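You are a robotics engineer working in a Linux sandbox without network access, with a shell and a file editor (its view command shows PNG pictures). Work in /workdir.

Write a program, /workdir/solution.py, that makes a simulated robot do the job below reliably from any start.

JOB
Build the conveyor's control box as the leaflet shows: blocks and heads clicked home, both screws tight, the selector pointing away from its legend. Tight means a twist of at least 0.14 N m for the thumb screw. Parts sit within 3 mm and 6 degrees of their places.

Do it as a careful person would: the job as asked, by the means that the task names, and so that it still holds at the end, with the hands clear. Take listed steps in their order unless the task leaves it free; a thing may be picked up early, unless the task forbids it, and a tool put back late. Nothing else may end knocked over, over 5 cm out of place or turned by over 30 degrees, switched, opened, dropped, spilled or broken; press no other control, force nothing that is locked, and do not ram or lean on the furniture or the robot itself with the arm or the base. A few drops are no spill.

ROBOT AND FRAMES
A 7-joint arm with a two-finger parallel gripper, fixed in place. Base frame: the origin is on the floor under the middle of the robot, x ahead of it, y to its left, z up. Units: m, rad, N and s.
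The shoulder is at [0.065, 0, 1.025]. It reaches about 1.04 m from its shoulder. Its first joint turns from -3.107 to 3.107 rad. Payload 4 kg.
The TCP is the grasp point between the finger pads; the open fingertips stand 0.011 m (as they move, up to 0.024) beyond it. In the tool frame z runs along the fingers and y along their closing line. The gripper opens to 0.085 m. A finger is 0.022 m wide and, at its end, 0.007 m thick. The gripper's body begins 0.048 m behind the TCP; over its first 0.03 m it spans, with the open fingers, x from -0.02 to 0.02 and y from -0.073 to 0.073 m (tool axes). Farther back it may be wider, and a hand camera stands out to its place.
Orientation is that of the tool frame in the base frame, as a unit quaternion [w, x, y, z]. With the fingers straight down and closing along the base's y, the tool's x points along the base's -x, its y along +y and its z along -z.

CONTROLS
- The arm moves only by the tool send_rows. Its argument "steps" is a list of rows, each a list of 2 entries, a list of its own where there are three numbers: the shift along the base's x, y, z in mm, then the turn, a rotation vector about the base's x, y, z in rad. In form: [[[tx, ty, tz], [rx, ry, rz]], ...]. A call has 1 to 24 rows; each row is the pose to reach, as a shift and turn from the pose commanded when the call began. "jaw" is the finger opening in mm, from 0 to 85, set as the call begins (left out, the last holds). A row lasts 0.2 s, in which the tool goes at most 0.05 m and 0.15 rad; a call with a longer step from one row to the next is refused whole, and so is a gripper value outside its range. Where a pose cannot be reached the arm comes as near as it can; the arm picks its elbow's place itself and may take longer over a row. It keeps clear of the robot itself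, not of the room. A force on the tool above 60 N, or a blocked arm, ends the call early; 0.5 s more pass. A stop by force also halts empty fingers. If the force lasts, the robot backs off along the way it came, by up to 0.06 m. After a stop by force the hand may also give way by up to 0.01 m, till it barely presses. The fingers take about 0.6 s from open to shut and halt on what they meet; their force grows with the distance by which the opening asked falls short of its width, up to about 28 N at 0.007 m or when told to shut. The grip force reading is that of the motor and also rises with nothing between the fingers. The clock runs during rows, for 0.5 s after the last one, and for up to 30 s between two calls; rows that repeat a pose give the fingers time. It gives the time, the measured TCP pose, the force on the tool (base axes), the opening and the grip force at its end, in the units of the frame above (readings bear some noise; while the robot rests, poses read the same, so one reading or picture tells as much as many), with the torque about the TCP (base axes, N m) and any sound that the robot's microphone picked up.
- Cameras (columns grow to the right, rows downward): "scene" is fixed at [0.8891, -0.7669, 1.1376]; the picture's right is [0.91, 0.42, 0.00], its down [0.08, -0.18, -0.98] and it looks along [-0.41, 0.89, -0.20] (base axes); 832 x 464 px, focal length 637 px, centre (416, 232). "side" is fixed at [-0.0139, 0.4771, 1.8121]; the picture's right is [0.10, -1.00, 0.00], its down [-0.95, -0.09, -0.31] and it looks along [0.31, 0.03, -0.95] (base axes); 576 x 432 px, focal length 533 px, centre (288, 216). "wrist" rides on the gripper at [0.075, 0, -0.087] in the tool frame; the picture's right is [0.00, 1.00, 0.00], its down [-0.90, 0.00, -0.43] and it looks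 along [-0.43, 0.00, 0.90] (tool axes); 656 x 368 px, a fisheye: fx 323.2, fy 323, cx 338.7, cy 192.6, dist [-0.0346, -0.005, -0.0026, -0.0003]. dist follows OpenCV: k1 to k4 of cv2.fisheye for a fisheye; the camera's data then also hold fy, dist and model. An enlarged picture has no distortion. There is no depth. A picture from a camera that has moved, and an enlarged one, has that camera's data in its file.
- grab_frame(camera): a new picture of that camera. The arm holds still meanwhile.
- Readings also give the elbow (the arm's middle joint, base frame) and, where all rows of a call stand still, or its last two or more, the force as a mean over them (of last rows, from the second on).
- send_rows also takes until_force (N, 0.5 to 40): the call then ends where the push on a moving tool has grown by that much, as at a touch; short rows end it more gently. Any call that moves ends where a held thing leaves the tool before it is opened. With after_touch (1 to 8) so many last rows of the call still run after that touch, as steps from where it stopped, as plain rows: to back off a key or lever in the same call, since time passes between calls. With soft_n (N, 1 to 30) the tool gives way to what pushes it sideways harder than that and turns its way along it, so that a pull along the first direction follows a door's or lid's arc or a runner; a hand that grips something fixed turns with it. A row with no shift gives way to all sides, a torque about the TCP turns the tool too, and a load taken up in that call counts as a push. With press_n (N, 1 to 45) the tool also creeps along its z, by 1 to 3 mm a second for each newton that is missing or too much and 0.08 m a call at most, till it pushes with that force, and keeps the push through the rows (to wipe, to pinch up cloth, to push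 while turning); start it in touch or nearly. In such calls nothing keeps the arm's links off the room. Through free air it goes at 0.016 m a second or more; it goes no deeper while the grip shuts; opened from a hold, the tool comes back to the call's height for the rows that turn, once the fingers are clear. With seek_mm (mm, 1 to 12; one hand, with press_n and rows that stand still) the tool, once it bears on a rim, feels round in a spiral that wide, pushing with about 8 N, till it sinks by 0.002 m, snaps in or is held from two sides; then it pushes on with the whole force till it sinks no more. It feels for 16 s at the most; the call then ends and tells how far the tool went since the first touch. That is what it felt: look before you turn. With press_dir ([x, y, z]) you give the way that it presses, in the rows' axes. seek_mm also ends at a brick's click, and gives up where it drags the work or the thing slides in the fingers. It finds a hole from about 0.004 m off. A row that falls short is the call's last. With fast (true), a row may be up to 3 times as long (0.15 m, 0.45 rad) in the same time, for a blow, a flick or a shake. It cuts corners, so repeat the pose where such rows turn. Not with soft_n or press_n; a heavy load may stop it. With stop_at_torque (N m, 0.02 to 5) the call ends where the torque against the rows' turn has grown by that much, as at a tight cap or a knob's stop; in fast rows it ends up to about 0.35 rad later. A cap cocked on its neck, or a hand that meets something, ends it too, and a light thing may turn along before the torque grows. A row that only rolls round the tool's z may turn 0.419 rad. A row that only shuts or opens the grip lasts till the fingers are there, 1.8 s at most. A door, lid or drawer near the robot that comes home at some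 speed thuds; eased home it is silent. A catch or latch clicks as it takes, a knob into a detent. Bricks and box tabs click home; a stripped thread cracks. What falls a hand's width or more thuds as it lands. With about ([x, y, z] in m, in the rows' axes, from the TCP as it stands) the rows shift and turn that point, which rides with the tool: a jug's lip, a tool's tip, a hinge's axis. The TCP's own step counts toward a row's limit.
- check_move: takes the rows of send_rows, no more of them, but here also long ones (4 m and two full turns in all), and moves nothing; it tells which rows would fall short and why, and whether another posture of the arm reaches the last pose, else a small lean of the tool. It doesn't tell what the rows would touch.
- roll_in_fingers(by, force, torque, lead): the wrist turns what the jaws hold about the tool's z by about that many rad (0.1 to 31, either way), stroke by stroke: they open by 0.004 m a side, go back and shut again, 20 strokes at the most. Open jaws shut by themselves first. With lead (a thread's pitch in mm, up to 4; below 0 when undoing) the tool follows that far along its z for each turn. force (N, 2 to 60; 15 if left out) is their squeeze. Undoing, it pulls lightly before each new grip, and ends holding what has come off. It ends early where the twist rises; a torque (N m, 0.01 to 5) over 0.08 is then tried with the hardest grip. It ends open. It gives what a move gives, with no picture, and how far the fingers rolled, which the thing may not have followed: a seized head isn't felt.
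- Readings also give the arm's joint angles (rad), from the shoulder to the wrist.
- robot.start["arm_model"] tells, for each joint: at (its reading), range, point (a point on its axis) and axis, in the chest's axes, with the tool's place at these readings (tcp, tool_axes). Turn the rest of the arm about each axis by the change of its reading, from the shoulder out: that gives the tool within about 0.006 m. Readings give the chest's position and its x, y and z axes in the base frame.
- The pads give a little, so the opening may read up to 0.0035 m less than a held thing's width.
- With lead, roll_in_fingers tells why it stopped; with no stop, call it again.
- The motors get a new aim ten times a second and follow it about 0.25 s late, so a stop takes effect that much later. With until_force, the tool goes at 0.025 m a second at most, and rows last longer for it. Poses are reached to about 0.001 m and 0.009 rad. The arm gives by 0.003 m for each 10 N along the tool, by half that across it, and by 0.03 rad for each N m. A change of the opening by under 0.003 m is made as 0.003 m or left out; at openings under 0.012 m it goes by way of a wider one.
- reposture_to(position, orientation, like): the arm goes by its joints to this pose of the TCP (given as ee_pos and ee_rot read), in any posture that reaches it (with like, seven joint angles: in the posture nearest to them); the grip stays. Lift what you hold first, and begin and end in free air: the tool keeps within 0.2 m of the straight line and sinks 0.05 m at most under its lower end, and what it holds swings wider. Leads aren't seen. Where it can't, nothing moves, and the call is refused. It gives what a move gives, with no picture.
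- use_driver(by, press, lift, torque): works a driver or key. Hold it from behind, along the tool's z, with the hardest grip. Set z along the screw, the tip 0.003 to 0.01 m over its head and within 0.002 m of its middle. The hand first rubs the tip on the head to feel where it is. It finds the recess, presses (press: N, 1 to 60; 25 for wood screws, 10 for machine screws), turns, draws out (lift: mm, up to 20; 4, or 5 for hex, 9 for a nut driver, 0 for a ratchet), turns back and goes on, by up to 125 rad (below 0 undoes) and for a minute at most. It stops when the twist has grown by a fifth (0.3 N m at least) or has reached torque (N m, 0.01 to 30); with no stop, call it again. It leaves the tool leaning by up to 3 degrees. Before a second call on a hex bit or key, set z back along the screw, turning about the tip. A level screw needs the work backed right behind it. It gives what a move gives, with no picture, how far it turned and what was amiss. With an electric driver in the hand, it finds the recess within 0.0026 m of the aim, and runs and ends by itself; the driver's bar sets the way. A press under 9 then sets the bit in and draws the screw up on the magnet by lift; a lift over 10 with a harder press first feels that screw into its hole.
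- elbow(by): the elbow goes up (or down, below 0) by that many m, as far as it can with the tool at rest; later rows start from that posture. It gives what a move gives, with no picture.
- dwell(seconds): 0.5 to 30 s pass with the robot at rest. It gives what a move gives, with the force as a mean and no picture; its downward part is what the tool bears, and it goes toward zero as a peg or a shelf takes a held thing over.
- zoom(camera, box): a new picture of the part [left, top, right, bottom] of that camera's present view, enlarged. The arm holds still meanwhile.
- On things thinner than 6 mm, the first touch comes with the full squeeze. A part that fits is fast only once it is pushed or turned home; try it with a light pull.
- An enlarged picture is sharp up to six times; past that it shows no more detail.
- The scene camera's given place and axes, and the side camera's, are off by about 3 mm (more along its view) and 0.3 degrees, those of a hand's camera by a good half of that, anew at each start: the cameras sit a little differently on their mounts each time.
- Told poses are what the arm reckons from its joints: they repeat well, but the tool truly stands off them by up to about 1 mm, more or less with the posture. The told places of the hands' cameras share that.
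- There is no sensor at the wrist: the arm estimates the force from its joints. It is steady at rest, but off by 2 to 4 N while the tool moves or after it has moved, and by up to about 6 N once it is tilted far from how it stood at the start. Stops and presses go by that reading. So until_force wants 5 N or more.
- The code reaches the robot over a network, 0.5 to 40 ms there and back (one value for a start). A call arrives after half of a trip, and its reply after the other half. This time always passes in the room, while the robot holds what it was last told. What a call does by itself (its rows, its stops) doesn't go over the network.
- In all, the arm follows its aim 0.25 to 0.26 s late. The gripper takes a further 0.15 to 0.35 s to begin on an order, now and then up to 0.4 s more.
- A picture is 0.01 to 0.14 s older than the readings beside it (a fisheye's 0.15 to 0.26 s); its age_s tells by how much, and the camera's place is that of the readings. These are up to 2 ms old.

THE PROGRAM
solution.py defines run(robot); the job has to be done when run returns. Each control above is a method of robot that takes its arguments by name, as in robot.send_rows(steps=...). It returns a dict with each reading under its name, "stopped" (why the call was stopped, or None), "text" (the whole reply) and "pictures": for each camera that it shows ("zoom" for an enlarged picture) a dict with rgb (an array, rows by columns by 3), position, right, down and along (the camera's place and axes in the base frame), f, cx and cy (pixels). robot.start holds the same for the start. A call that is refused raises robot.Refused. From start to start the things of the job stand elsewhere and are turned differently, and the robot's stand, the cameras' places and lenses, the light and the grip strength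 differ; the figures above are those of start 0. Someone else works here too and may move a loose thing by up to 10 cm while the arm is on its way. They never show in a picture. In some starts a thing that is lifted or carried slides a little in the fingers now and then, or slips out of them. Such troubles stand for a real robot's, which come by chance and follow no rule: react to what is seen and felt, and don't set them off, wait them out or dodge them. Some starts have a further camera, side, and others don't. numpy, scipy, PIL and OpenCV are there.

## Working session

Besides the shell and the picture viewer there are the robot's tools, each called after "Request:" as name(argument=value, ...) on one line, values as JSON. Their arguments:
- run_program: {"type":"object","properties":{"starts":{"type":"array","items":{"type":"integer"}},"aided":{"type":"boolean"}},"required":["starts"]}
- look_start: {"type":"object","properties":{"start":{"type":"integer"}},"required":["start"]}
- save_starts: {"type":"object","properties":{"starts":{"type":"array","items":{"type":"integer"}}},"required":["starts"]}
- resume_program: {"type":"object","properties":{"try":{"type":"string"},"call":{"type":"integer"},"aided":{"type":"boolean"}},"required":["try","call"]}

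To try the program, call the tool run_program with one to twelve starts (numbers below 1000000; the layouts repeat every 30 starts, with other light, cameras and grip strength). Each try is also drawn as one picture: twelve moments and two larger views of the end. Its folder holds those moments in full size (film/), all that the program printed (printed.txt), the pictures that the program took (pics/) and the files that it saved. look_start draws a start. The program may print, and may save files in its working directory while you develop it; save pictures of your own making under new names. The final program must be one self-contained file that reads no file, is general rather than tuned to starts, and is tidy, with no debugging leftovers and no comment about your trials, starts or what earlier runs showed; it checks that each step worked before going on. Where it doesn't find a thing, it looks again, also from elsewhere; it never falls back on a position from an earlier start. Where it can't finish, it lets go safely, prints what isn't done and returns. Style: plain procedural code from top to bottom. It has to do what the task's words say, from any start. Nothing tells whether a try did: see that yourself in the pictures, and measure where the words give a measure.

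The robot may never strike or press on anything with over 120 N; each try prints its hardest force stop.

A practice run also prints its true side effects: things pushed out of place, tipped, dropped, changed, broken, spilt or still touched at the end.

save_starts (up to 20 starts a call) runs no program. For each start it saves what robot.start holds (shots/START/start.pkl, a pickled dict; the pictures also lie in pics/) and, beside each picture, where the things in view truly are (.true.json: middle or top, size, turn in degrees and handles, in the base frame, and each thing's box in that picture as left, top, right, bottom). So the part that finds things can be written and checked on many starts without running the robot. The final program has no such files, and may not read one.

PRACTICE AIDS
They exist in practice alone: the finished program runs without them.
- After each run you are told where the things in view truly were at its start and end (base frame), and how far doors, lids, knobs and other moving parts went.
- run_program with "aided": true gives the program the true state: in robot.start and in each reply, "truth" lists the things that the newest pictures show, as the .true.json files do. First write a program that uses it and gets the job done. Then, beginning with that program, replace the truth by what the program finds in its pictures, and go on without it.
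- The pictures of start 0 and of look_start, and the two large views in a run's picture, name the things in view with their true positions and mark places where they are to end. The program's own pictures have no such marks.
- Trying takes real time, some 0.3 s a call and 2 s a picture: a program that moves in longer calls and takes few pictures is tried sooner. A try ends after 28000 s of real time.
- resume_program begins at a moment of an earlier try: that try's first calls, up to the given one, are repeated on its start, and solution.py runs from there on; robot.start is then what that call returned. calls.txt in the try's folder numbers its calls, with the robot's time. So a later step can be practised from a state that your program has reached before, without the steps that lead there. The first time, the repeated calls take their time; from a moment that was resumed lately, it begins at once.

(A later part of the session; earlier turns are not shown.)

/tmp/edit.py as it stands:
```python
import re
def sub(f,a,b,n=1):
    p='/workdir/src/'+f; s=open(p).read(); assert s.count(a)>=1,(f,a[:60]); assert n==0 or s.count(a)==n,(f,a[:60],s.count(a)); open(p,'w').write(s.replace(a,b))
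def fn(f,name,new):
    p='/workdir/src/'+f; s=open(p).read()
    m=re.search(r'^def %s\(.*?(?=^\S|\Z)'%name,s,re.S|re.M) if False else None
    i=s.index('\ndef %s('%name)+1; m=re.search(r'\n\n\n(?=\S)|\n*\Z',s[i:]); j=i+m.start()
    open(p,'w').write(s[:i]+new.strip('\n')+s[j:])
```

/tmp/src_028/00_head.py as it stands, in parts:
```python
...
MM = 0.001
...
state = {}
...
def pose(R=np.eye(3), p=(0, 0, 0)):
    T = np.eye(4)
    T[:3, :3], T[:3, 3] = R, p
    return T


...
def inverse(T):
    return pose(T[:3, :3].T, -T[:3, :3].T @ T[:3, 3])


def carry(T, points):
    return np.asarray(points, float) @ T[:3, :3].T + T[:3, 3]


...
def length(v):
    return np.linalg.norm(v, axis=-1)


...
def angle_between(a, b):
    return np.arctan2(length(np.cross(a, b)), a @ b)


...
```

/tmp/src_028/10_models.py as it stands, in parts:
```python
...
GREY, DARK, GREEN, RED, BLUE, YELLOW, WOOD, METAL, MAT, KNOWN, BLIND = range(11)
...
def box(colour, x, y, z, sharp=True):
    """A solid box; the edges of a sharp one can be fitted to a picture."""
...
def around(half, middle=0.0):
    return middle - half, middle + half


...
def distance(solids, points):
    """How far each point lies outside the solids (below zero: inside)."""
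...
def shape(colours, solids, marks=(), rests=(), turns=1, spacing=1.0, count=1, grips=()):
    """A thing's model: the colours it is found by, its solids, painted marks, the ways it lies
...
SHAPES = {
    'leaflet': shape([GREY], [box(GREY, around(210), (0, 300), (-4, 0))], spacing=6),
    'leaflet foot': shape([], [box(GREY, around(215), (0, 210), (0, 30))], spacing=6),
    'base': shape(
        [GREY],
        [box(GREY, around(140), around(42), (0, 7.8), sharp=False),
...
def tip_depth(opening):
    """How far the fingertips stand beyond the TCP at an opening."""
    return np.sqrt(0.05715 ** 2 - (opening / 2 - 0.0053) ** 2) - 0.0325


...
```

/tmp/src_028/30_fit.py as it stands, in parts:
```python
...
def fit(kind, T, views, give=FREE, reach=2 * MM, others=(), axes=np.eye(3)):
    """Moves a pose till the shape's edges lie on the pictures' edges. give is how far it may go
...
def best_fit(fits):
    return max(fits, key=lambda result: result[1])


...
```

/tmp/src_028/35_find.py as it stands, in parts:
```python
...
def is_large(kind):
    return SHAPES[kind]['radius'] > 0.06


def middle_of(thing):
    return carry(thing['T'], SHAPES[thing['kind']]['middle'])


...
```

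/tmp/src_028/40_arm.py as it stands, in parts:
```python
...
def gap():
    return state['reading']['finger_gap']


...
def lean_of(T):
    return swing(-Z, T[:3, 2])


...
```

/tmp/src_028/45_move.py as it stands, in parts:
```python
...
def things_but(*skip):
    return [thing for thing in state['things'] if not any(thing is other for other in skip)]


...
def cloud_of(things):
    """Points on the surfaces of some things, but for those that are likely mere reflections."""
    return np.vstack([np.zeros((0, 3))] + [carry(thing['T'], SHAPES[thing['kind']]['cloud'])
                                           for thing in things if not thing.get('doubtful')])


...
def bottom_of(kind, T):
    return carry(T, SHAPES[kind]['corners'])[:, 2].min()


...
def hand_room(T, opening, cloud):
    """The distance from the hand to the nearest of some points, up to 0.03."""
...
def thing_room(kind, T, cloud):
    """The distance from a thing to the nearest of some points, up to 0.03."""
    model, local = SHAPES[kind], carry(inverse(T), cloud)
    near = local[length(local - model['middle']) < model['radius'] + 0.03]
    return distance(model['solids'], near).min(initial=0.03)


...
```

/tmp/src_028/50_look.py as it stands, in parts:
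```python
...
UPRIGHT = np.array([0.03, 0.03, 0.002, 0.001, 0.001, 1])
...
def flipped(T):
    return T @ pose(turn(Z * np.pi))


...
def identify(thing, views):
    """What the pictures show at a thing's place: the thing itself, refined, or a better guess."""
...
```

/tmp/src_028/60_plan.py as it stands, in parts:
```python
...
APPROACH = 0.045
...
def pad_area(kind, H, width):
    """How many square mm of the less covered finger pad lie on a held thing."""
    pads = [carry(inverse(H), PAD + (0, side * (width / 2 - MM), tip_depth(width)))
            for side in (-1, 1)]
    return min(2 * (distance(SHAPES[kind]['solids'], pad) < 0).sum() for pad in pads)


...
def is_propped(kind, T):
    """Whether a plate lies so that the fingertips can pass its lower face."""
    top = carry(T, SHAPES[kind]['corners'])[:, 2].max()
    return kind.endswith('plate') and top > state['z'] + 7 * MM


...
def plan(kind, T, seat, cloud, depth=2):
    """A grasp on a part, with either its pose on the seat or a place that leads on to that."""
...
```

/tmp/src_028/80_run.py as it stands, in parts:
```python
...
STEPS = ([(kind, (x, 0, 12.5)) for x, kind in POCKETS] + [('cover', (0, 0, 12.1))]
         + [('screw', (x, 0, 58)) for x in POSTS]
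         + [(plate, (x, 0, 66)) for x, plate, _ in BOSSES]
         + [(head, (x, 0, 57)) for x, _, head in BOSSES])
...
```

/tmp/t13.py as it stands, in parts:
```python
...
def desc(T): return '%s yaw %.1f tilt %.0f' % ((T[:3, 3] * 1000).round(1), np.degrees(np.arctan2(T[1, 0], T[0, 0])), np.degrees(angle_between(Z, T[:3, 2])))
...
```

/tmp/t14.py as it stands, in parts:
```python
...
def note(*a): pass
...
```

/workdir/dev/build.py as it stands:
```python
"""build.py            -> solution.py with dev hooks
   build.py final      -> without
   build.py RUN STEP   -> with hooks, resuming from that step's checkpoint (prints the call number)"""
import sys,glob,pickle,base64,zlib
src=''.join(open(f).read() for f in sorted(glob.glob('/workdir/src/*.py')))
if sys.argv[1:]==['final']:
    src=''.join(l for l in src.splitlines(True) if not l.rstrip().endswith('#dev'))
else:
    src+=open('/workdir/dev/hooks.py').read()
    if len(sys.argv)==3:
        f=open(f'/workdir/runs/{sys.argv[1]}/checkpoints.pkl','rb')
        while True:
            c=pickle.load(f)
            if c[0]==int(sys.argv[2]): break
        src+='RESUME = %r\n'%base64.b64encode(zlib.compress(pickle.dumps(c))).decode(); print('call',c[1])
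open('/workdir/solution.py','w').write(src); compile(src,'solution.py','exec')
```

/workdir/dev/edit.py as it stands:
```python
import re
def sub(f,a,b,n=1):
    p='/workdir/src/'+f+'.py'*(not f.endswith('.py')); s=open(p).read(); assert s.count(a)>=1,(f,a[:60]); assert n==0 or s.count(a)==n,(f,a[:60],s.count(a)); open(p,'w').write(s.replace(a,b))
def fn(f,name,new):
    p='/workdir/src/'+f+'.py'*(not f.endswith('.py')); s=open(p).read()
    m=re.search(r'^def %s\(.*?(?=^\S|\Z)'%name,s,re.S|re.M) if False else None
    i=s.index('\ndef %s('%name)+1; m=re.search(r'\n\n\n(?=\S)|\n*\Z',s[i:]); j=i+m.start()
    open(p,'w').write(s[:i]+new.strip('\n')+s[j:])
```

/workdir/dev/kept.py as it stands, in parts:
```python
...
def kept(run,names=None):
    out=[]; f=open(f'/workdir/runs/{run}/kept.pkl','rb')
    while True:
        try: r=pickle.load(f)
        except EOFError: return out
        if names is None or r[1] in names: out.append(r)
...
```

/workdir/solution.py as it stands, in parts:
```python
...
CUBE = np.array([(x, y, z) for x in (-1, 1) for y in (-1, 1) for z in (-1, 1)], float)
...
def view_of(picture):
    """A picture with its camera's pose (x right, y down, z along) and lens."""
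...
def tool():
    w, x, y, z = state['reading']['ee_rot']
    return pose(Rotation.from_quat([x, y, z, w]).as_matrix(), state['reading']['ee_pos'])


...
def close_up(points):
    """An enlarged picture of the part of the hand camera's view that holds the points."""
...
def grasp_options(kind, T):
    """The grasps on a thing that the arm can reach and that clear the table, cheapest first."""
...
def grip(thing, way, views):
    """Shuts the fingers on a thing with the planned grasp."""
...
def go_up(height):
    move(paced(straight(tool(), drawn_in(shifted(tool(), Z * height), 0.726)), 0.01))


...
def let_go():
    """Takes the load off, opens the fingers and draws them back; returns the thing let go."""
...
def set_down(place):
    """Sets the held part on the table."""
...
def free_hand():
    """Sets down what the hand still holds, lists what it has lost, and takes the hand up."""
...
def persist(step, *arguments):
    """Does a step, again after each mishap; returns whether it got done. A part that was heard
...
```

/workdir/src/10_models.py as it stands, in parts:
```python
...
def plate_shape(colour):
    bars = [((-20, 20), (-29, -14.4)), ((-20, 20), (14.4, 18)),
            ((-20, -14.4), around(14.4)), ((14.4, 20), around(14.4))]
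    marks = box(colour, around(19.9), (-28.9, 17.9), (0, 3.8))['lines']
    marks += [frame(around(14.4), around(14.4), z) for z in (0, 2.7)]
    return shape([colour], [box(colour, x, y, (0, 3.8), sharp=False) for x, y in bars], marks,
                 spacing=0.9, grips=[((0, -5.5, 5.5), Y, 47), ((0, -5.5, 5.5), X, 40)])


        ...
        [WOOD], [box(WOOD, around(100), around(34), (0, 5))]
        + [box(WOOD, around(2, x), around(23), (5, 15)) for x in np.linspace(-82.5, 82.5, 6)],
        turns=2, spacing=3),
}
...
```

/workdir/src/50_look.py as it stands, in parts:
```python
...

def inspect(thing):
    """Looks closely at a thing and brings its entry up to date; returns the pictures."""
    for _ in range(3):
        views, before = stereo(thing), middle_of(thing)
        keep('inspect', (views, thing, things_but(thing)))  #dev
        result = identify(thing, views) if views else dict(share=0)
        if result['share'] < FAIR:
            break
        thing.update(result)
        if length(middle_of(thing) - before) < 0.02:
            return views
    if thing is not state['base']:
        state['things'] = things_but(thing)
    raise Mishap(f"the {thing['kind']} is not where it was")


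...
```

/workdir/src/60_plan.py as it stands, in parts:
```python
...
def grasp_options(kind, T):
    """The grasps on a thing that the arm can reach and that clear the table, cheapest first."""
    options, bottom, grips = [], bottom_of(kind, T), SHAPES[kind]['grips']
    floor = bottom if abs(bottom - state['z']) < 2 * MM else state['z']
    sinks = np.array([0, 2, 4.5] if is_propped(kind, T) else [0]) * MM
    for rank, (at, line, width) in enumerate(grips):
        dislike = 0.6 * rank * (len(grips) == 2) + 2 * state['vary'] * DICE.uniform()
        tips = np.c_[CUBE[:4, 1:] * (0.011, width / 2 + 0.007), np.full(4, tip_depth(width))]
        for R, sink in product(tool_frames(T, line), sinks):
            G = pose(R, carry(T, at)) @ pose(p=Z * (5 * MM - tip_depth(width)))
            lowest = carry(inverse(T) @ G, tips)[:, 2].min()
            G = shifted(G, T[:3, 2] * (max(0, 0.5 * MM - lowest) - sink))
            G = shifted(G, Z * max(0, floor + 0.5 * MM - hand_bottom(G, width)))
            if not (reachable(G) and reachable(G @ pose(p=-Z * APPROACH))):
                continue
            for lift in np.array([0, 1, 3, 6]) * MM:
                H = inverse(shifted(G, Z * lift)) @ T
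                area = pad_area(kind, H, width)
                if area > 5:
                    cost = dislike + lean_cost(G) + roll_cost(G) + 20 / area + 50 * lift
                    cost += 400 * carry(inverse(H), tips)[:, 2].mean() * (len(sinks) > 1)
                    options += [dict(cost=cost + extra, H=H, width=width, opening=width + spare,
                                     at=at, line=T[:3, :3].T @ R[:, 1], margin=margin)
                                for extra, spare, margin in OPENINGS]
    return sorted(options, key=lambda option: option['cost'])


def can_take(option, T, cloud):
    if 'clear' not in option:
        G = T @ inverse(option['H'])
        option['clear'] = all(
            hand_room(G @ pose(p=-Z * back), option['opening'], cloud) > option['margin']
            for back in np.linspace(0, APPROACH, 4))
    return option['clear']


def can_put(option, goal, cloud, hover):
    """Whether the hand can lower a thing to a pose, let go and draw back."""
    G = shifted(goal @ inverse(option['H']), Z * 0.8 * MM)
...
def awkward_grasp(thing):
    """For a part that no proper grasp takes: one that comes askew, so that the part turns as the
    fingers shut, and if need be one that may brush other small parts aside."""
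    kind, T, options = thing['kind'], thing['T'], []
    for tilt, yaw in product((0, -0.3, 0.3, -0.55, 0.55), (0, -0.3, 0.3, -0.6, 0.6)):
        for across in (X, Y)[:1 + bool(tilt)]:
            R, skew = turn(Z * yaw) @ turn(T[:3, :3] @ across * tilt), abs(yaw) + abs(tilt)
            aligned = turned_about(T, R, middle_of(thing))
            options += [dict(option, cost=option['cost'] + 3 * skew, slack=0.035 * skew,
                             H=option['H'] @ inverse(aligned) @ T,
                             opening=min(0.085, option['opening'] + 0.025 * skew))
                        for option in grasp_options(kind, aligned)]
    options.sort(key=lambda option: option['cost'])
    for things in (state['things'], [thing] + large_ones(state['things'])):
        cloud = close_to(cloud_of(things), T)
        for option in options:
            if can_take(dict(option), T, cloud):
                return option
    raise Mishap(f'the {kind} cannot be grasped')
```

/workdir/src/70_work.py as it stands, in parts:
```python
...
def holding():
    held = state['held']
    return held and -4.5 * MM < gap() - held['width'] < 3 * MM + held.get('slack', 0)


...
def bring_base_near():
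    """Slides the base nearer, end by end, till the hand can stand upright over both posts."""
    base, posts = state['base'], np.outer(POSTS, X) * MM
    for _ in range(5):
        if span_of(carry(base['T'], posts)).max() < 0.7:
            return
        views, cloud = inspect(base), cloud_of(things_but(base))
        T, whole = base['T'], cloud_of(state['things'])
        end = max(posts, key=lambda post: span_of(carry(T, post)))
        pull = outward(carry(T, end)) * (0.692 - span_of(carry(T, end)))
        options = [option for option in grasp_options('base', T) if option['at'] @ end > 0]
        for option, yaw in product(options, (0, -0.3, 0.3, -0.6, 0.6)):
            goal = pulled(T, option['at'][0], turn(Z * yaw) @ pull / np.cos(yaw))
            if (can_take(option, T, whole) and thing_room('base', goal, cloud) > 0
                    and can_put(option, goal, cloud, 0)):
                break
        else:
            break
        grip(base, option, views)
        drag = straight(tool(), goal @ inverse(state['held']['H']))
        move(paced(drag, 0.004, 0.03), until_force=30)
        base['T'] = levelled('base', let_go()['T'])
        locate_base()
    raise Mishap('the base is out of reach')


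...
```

```bash
cd /workdir; export OPENBLAS_NUM_THREADS=1; cat > /tmp/e10.py <<'E'
exec(open('/workdir/dev/edit.py').read())
sub('10_models',"""        + [box(WOOD, around(2, x), around(23), (5, 15)) for x in np.linspace(-82.5, 82.5, 6)],
        turns=2, spacing=3),""","""        + [box(WOOD, around(2, x), (-26, 14), (5, 16)) for x in np.linspace(-82.5, 82.5, 6)],
        spacing=3),""")
sub('10_models',"""    return shape([colour], [box(colour, x, y, (0, 3.8), sharp=False) for x, y in bars], marks,
                 spacing=0.9, grips=[((0, -5.5, 5.5), Y, 47), ((0, -5.5, 5.5), X, 40)])
""","""    grips = [((0, -5.5, 5.5), Y, 47), ((0, -5.5, 5.5), X, 40), ((0, -21.7, 5.5), Y, 14.6),
             ((0, 16.2, 5.5), Y, 3.6), ((-17.2, 0, 5.5), X, 5.6), ((17.2, 0, 5.5), X, 5.6)]
    return shape([colour], [box(colour, x, y, (0, 3.8), sharp=False) for x, y in bars], marks,
                 spacing=0.9, grips=grips)
""")
sub('60_plan','''    """The grasps on a thing that the arm can reach and that clear the table, cheapest first."""
    options, bottom, grips = [], bottom_of(kind, T), SHAPES[kind]['grips']
    floor = bottom if abs(bottom - state['z']) < 2 * MM else state['z']
    sinks = np.array([0, 2, 4.5] if is_propped(kind, T) else [0]) * MM
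    for rank, (at, line, width) in enumerate(grips):
''','''    """The grasps on a thing that the arm can reach and that clear the table, cheapest first.
    Only a propped plate may also be taken by one of its bars, with a finger in its hole."""
    options, bottom, propped = [], bottom_of(kind, T), is_propped(kind, T)
    floor = bottom if abs(bottom - state['z']) < 2 * MM else state['z']
    sinks = np.array([0, 2, 4.5] if propped else [0]) * MM
    grips = SHAPES[kind]['grips'][:2 if kind.endswith('plate') and not propped else None]
    for rank, (at, line, width) in enumerate(grips):
''')
sub('60_plan',"mean() * (len(sinks) > 1)","mean() * propped")
sub('70_work',"""    return held and -4.5 * MM < gap() - held['width'] < 3 * MM + held.get('slack', 0)""",
"""    return (held and gap() > MM
            and -4.5 * MM < gap() - held['width'] < 3 * MM + held.get('slack', 0))""")
sub('50_look','''def inspect(thing):''','''def refit_rack(thing, views):
    """Brings the light slotted rack's pose up to date, if it lies close to a thing."""
    screens = [(SHAPES[thing['kind']]['solids'], thing['T'])]
    for rack in things_but(thing):
        if (rack['kind'] == 'slotted rack' and not is_large(thing['kind'])
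                and thing_room(thing['kind'], thing['T'], cloud_of([rack])) < 0.02):
            for shifts in ([(0, 0, 0)], product(range(-18, 19, 6), range(-18, 19, 6), [0])):
                starts = [T @ pose(p=np.array(shift) * MM)
                          for shift, T in product(shifts, (rack['T'], flipped(rack['T'])))]
                T, share = best_fit(fit(rack['kind'], start, views, UPRIGHT, 3 * MM, screens)
                                    for start in starts)
                note('rack', desc(rack['T']), desc(T), round(share, 2))  #dev
                if share > 0.48:
                    rack['T'] = T
                    break


def inspect(thing):''')
sub('50_look','''        if length(middle_of(thing) - before) < 0.02:
            return views''','''        if length(middle_of(thing) - before) < 0.02:
            refit_rack(thing, views)
            return views''')
E
python3 /tmp/e10.py
grep -n "plan " -B2 runs/02[0268]*/log.txt | grep "seated" | grep -v "tilt 0.0" > /dev/null
for f in runs/02[0268]*/log.txt; do awk -v f=$f '/identify .* plate/{n=$1; l=$0} /searched/{l=$0} / plan /{ if (l ~ / plate / && l !~ /tilt 0.0/ && $1==n) {split(f,a,"/"); print a[2], n, $3, $5, $7}; l=""}' $f; done > /tmp/propped.txt; wc -l /tmp/propped.txt; cat /tmp/propped.txt | column -c 200
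```

```text
36 /tmp/propped.txtbash: column: command not found
```

```bash
cd /workdir; export OPENBLAS_NUM_THREADS=1; cat > /tmp/t16.py <<'E'
exec(open('/workdir/dev/kept.py').read())
import sys
def desc(T): return '%s yaw %.0f tilt %.0f' % ((T[:3, 3] * 1000).round(0), np.degrees(np.arctan2(T[1, 0], T[0, 0])), np.degrees(angle_between(Z, T[:3, 2])))
notes=[]
def note(*a):
    if a[0]=='rack': notes.append(a)
def finger_points(opening):
    h,t=opening/2,tip_depth(opening)
    return np.array([(x*MM,s*(h+y*MM),t-z*MM) for x in range(-11,12,2) for y in (0,3.5,7) for z in range(0,30,2) for s in (-1,1)])
lines=open('/tmp/propped.txt').read().splitlines()[int(sys.argv[1])::2]
for l in lines:
    run,n=l.split()[:2]
    try: views,thing,others=at(run,int(n),'inspect')
    except Exception as e: print(l,'skip'); continue
    state['things']=[thing]+others; state['vary']=0; state['held']=None
    state['base']=[o for o in others if o['kind']=='base'][0]
    thing.update(identify(thing,views)); notes.clear(); rack=[o for o in others if o['kind']=='slotted rack'][0]; T0=rack['T']
    refit_rack(thing,views)
    kind,T=thing['kind'],thing['T']
    if not is_propped(kind,T): print(l,'flat'); continue
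    seat=np.array([s for k,s in STEPS if k==kind][0])*MM
    t=time.time(); way=plan(kind,T,seat,cloud_of(others)); t=time.time()-t
    info='none'
    if way:
        G=T@inverse(way['H'])
        room=[min(distance(SHAPES['slotted rack']['solids'],carry(inverse(rack['T'])@G,finger_points(o))))*1000 for o in (way['opening'],way['width']+0.007,way['width'])]
        info='cost %.2f w %.0f/%.0f lean %.2f area %.0f rack room %s'%(way['cost'],way['width']*1000,way['opening']*1000,length(lean_of(G)),pad_area(kind,way['H'],way['width']),np.round(room,1))
    print(l[4:],'| tilt %.0f'%np.degrees(angle_between(Z,T[:3,2])),'rack',[a[3] for a in notes],'%.0f'%(length((rack['T']-T0)[:3,3])*1000),'|',info,'%.0fs'%t,flush=True)
E
(timeout 560 python3 /tmp/t16.py 0 > /tmp/o1 2>&1 &  timeout 560 python3 /tmp/t16.py 1 > /tmp/o2 2>&1; wait); cat /tmp/o1 /tmp/o2 | sort
```

```text
020_start21 409 0.31 47/61 0.06 flat
022_start27 426 4.8 47/61 1.03 flat
start104 544 6.73 47/61 0.92 | tilt 7 rack [0.61] 1 | cost 4.18 w 4/18 lean 0.60 area 28 rack room [3.4 3.9 4.4] 1s
start105 508 -0.47 47/61 0.11 | tilt 6 rack [] 0 | cost -1.27 w 47/61 lean 0.11 area 88 rack room [169.3 171.8 174.4] 5s
start108 465 0.52 40/54 0.12 | tilt 7 rack [0.58] 1 | cost -0.07 w 40/54 lean 0.13 area 88 rack room [8.3 7.4 6.6] 4s
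start109 459 4.38 40/47 0.33 | tilt 28 rack [0.71] 1 | cost 0.51 w 6/20 lean 0.48 area 66 rack room [4.1 4.  5. ] 3s
start109 485 2.64 40/54 0.16 | tilt 23 rack [0.18, 0.67] 15 | cost 0.31 w 6/20 lean 0.40 area 66 rack room [4.8 5.  5.3] 3s
start109 507 3.53 47/61 0.38 | tilt 22 rack [0.23, 0.71] 14 | cost -0.57 w 6/20 lean 0.31 area 84 rack room [3.  3.3 4. ] 3s
start109 554 5.52 40/54 0.39 | tilt 22 rack [0.69] 1 | cost 0.28 w 6/20 lean 0.39 area 66 rack room [4.6 5.1 5.7] 3s
start109 579 1.19 47/61 0.09 | tilt 6 rack [0.41, 0.62] 18 | cost 0.16 w 6/20 lean 0.07 area 86 rack room [ 8.4 10.7 12.9] 2s
start109 628 7.04 40/47 0.43 | tilt 6 rack [0.64] 1 | cost 0.16 w 6/20 lean 0.07 area 86 rack room [11.7 14.  16.2] 3s
start109 654 3.32 40/47 0.17 | tilt 7 rack [0.24, 0.68] 9 | cost 0.43 w 4/18 lean 0.12 area 88 rack room [ 6.9  9.1 11.2] 3s
start109 684 0.53 47/61 0.12 | tilt 7 rack [0.4, 0.6] 8 | cost 0.35 w 4/18 lean 0.12 area 88 rack room [5.3 7.  8.6] 4s
start11 444 1.91 47/61 0.18 | tilt 5 rack [0.71] 2 | cost 1.00 w 6/20 lean 0.12 area 58 rack room [10.2 12.9 15.6] 2s
start110 443 -0.91 47/61 0.25 | tilt 14 rack [] 0 | cost -1.01 w 47/61 lean 0.25 area 88 rack room [150.3 152.  153.8] 5s
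start110 492 1.44 47/61 0.15 | tilt 25 rack [0.68] 3 | cost 0.81 w 15/29 lean 0.03 area 52 rack room [4.2 3.8 3.6] 2s
start111 489 2.77 40/47 0.1 | tilt 6 rack [0.72] 2 | cost 0.65 w 6/20 lean 0.10 area 68 rack room [3.6 5.8 8.1] 2s
start14 494 6.88 40/47 0.57 | tilt 7 rack [0.57] 1 | cost 3.71 w 4/18 lean 0.60 area 34 rack room [2.9 3.5 4.1] 1s
start20 444 1.85 47/61 0.09 | tilt 25 rack [0.65] 4 | cost 2.38 w 15/29 lean 0.03 area 28 rack room [3.  2.6 2.4] 2s
start20 500 1.19 40/54 0.33 | tilt 19 rack [] 0 | cost 0.55 w 40/54 lean 0.26 area 86 rack room [91.6 94.4 97.2] 4s
start21 403 3.14 40/54 0.1 | tilt 6 rack [0.71] 3 | cost 0.59 w 6/20 lean 0.10 area 72 rack room [3.6 5.8 8. ] 2s
start21 634 0.62 47/61 0.2 | tilt 16 rack [] 0 | cost 0.62 w 47/61 lean 0.20 area 78 rack room [143.1 143.4 143.8] 3s
start21 658 0.98 47/61 0.23 | tilt 15 rack [] 0 | cost 1.07 w 47/61 lean 0.19 area 56 rack room [144.  144.4 144.8] 3s
start21 702 0.61 47/61 0.19 | tilt 15 rack [] 0 | cost 0.17 w 47/61 lean 0.20 area 84 rack room [142.  142.3 142.8] 3s
start49 481 3.69 40/54 0.47 | tilt 25 rack [0.42, 0.52] 5 | cost -0.50 w 6/20 lean 0.36 area 82 rack room [4.  4.1 4.5] 3s
start49 565 0.04 47/61 0.25 | tilt 28 rack [0.72] 1 | cost -0.36 w 4/18 lean 0.43 area 84 rack room [11.6 14.3 17.3] 2s
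start50 548 0.91 47/61 0.12 | tilt 20 rack [0.68] 1 | cost 0.91 w 15/29 lean 0.12 area 52 rack room [2.7 2.3 2.1] 2s
start53 470 3.86 40/54 0.33 | tilt 26 rack [0.62] 3 | cost 1.09 w 6/20 lean 0.33 area 60 rack room [4.6 3.4 1.4] 2s
start58 532 0.55 47/61 0.27 | tilt 17 rack [0.62] 3 | cost -0.96 w 15/29 lean 0.30 area 88 rack room [ 3.6  0.4 -1.5] 3s
start60 405 1.03 47/61 0.15 | tilt 6 rack [0.71] 1 | cost 0.40 w 4/18 lean 0.09 area 78 rack room [23.2 26.1 29. ] 4s
start63 439 -0.05 47/61 0.55 | tilt 36 rack [0.57] 1 | cost -0.05 w 47/61 lean 0.55 area 84 rack room [4.2 2.7 1.4] 2s
start64 468 3.23 40/54 0.48 | tilt 6 rack [0.82] 1 | cost 1.48 w 6/20 lean 0.36 area 52 rack room [6.7 7.6 8.5] 1s
start65 418 1.28 47/61 0.31 | tilt 22 rack [0.72] 1 | cost -0.51 w 15/29 lean 0.31 area 84 rack room [5.  4.9 5. ] 3s
start70 461 0.2 40/54 0.35 | tilt 21 rack [0.49] 4 | cost -0.43 w 15/29 lean 0.36 area 88 rack room [ 3.   1.2 -1.8] 3s
start71 477 1.95 47/61 0.19 | tilt 5 rack [0.73] 1 | cost 0.99 w 6/20 lean 0.11 area 58 rack room [10.  12.7 15.3] 2s
start8 530 0.29 47/61 0.18 | tilt 10 rack [] 0 | cost -0.13 w 15/29 lean 0.12 area 84 rack room [29.1 29.1 29.1] 5s
```

```bash
cd /workdir; export OPENBLAS_NUM_THREADS=1; cat > /tmp/e11.py <<'E'
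exec(open('/workdir/dev/edit.py').read())
sub('10_models',"""(5, 16)) for x in np.linspace(-82.5, 82.5, 6)],
        spacing=3),""","""(5, 16)) for x in np.linspace(-82.5, 82.5, 6)],
        spacing=2),""")
sub('60_plan',"""                                     at=at, line=T[:3, :3].T @ R[:, 1], margin=margin)
""","""                                     at=at, line=T[:3, :3].T @ R[:, 1], margin=margin,
                                     cramped=propped)
""")
fn('60_plan','can_take','''
def can_take(option, T, cloud):
    """Whether the open fingers can reach in, and shut where that is cramped."""
    if 'clear' not in option:
        G = T @ inverse(option['H'])
        option['clear'] = all(
            hand_room(G @ pose(p=-Z * back), option['opening'], cloud) > option['margin']
            for back in np.linspace(0, APPROACH, 4)
        ) and not (option['cramped'] and hand_room(G, option['width'] + 0.003, cloud) < 0.5 * MM)
    return option['clear']
''')
sub('60_plan',"""                             H=option['H'] @ inverse(aligned) @ T,
""","""                             H=option['H'] @ inverse(aligned) @ T, cramped=False,
""")
E
python3 /tmp/e11.py; (timeout 560 python3 /tmp/t16.py 0 > /tmp/o1 2>&1 &  timeout 560 python3 /tmp/t16.py 1 > /tmp/o2 2>&1; wait); cat /tmp/o1 /tmp/o2 | sort | cut -d'|' -f1,3 | cut -c1-130; cat dev/hooks.py | head -60
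```

```text
020_start21 409 0.31 47/61 0.06 flat
022_start27 426 4.8 47/61 1.03 flat
start104 544 6.73 47/61 0.92 | cost 4.18 w 4/18 lean 0.60 area 28 rack room [3.5 4.  4.5] 1s
start105 508 -0.47 47/61 0.11 | cost -1.27 w 47/61 lean 0.11 area 88 rack room [169.3 171.8 174.4] 5s
start108 465 0.52 40/54 0.12 | cost -0.07 w 40/54 lean 0.13 area 88 rack room [8.9 8.  7.1] 3s
start109 459 4.38 40/47 0.33 | cost 0.51 w 6/20 lean 0.48 area 66 rack room [4.1 4.  5. ] 3s
start109 485 2.64 40/54 0.16 | cost 0.31 w 6/20 lean 0.40 area 66 rack room [4.8 5.  5.4] 3s
start109 507 3.53 47/61 0.38 | cost -0.57 w 6/20 lean 0.31 area 84 rack room [3.  3.4 4. ] 3s
start109 554 5.52 40/54 0.39 | cost 0.28 w 6/20 lean 0.39 area 66 rack room [4.7 5.1 5.8] 3s
start109 579 1.19 47/61 0.09 | cost 0.16 w 6/20 lean 0.07 area 86 rack room [ 8.4 10.7 13. ] 3s
start109 628 7.04 40/47 0.43 | cost 0.16 w 6/20 lean 0.07 area 86 rack room [11.7 14.  16.2] 3s
start109 654 3.32 40/47 0.17 | cost 0.43 w 4/18 lean 0.12 area 88 rack room [ 6.9  9.1 11.3] 5s
start109 684 0.53 47/61 0.12 | cost 0.35 w 4/18 lean 0.12 area 88 rack room [5.3 7.  8.6] 4s
start11 444 1.91 47/61 0.18 | cost 1.00 w 6/20 lean 0.12 area 58 rack room [10.2 12.9 15.6] 3s
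start110 443 -0.91 47/61 0.25 | cost -1.01 w 47/61 lean 0.25 area 88 rack room [150.3 152.  153.8] 5s
start110 492 1.44 47/61 0.15 | cost 0.81 w 15/29 lean 0.03 area 52 rack room [4.  3.6 3.4] 2s
start111 489 2.77 40/47 0.1 | cost 0.65 w 6/20 lean 0.10 area 68 rack room [3.6 5.8 8.1] 2s
start14 494 6.88 40/47 0.57 | cost 4.18 w 4/18 lean 0.60 area 28 rack room [3.9 4.3 4.8] 1s
start20 444 1.85 47/61 0.09 | cost 2.02 w 15/29 lean 0.03 area 34 rack room [3.2 2.8 2.6] 2s
start20 500 1.19 40/54 0.33 | cost 0.55 w 40/54 lean 0.26 area 86 rack room [91.6 94.4 97.2] 5s
start21 403 3.14 40/54 0.1 | cost 0.59 w 6/20 lean 0.10 area 72 rack room [3.6 5.8 8. ] 2s
start21 634 0.62 47/61 0.2 | cost 0.62 w 47/61 lean 0.20 area 78 rack room [143.1 143.4 143.8] 3s
start21 658 0.98 47/61 0.23 | cost 1.07 w 47/61 lean 0.19 area 56 rack room [144.  144.4 144.8] 3s
start21 702 0.61 47/61 0.19 | cost 0.17 w 47/61 lean 0.20 area 84 rack room [142.  142.3 142.8] 3s
start49 481 3.69 40/54 0.47 | cost -0.50 w 6/20 lean 0.36 area 82 rack room [4.1 4.2 4.6] 3s
start49 565 0.04 47/61 0.25 | cost -0.36 w 4/18 lean 0.43 area 84 rack room [11.6 14.3 17.3] 2s
start50 548 0.91 47/61 0.12 | cost 0.91 w 15/29 lean 0.12 area 52 rack room [3.  2.5 2.3] 2s
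start53 470 3.86 40/54 0.33 | cost 1.09 w 6/20 lean 0.33 area 60 rack room [4.7 3.5 1.4] 2s
start58 532 0.55 47/61 0.27 | cost 0.11 w 15/29 lean 0.30 area 66 rack room [ 3.7  0.8 -0.3] 3s
start60 405 1.03 47/61 0.15 | cost 0.40 w 4/18 lean 0.09 area 78 rack room [23.2 26.1 29. ] 4s
start63 439 -0.05 47/61 0.55 | cost -0.05 w 47/61 lean 0.55 area 84 rack room [4.3 2.8 1.5] 2s
start64 468 3.23 40/54 0.48 | cost 1.48 w 6/20 lean 0.36 area 52 rack room [6.7 7.6 8.5] 1s
start65 418 1.28 47/61 0.31 | cost -0.51 w 15/29 lean 0.31 area 84 rack room [4.9 4.8 5. ] 3s
start70 461 0.2 40/54 0.35 | cost -0.82 w 40/54 lean 0.36 area 88 rack room [3.5 2.3 1.4] 3s
start71 477 1.95 47/61 0.19 | cost 0.99 w 6/20 lean 0.11 area 58 rack room [10.  12.7 15.3] 2s
start8 530 0.29 47/61 0.18 | cost -0.13 w 15/29 lean 0.12 area 84 rack room [29.1 29.1 29.1] 4s


# ---- development hooks
import pickle, time, base64, zlib
np.set_printoptions(precision=2, suppress=True, linewidth=200)
LOG = open('log.txt', 'w'); CALLS = open('trace.txt', 'w'); T0 = time.time(); COUNT = [0, 0]; KEPT = []; RESUME = None
def desc(T): return '%s yaw %.1f tilt %.1f' % ((T[:3, 3] * 1000).round(1), np.degrees(np.arctan2(T[1, 0], T[0, 0])), np.degrees(angle_between(Z, T[:3, 2])))
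def note(*a):
    print(COUNT[0], *a, file=LOG, flush=True)
    pass
def trace(control, arguments, reply):
    COUNT[0] += 1
    heard = [l for l in reply['text'].splitlines() if l.startswith('heard')]
    print(COUNT[0], control, len(arguments.get('steps', '')), {k: v for k, v in arguments.items() if k != 'steps'}, reply.get('ee_pos'), reply.get('ft_force'), reply.get('finger_gap'), reply.get('joint angles'), heard, reply['stopped'], file=CALLS, flush=True)
    if [h for h in heard if h != 'heard: snap'] or reply['stopped'] and 'as much as' not in reply['stopped']: note('   >', heard, (reply['stopped'] or '')[:90])
def slim(x):
    if isinstance(x, dict):
        return {k: (cv2.imencode('.jpg', v, [1, 95])[1] if k == 'rgb' else slim(v)) for k, v in x.items() if k not in ('smooth', 'chart')}
    if isinstance(x, (list, tuple)): return [slim(v) for v in x]
    return x
def keep(name, data):
    extra = {k: state.get(k) for k in ('z', 'table', 'left', 'mounted', 'mat colour', 'mount_error')}
    with open('kept.pkl', 'ab') as f: pickle.dump((COUNT[0], name, slim(data), extra), f)
_add = add_to_base
def add_to_base(kind, shift):
    state['mounted'] = state.get('mounted', []) + [(kind, shift)]; _add(kind, shift)
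def checkpoint(number, kind):
    note('==== step', number, kind, 'real %.0f s cpu %.0f s clock %s' % (time.time() - T0, time.process_time(), state['reading'].get('clock')))
    s = {k: v for k, v in state.items() if k not in ('robot', 'reading', 'lens', 'charts')}
    with open('checkpoints.pkl', 'ab') as f: pickle.dump((number, COUNT[0], s), f)
def resumed():
    if RESUME is None: return None
    number, COUNT[0], s = pickle.loads(zlib.decompress(base64.b64decode(RESUME)))
    state.update(s); state['mounted'] = []
    for kind, shift in s.get('mounted', []): add_to_base(kind, shift)
    state['lens'] = view_of(state['robot'].grab_frame(camera='wrist')['pictures']['wrist']); COUNT[0] += 1
    return number
```

```bash
cd /workdir; cat > dev/plates_test.py <<'E'


_jaw = set_jaw
def set_jaw(opening):
    t = state.get('watch')
    if opening == 0 and t:
        view = close_up(middle_of(t) + CUBE * 0.02)
        note('just before shutting', round(fit('screw', t['T'], [view], UPRIGHT / 20, MM)[1], 2))
    _jaw(opening)
def test_one(thing):
    views = inspect(thing)
    kind = thing['kind']
    if not (is_propped(kind, thing['T']) or kind == 'screw'):
        return
    seat = np.array([s for k, s in STEPS if k == kind][0]) * MM
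    way = plan(kind, thing['T'], seat, cloud_of(things_but(thing))) if kind != 'screw' else next(o for o in grasp_options(kind, thing['T']) if can_take(o, thing['T'], cloud_of(state['things'])))
    note('plan', round(way['cost'], 2), 'width %.0f/%.0f' % (way['width'] * 1000, way['opening'] * 1000), 'place' in way and desc(way['place']))
    state['watch'] = thing if kind == 'screw' else None
    grip(thing, way, views)
    if kind == 'screw':
        state['things'].append(let_go()); return
    go_up(0.02)
    set_down(way['place'])
    inspect(state['things'][-1])
    note('RESULT', desc(state['things'][-1]['T']))
def run(robot):
    lens = view_of(robot.start['pictures']['wrist'])
    state.update(robot=robot, reading=robot.start, aim=None, snaps=0, pops=0, held=None, lens=lens,
                 z=0.74, table=None, base={}, things=[], calibrated=False, mount_error=np.eye(4),
                 left={kind: SHAPES[kind]['count'] for kind, _ in STEPS})
    state['mount'] = inverse(tool()) @ lens['told']
    persist(get_ready)
    rack = [t for t in state['things'] if t['kind'] == 'slotted rack'][0]
    todo = [t for t in state['things'] if not t.get('doubtful') and (t['kind'] == 'screw' or t['kind'].endswith('plate') and thing_room(t['kind'], t['T'], cloud_of([rack])) < 0.01)]
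    for thing in todo:
        note('#####', thing['kind'])
        try:
            test_one(thing)
        except Mishap as m:
            note('MISHAP', m); print(m); free_hand()
E
python3 dev/build.py; cat dev/plates_test.py >> solution.py; python3 -m py_compile solution.py
```

```text
(no output)
```

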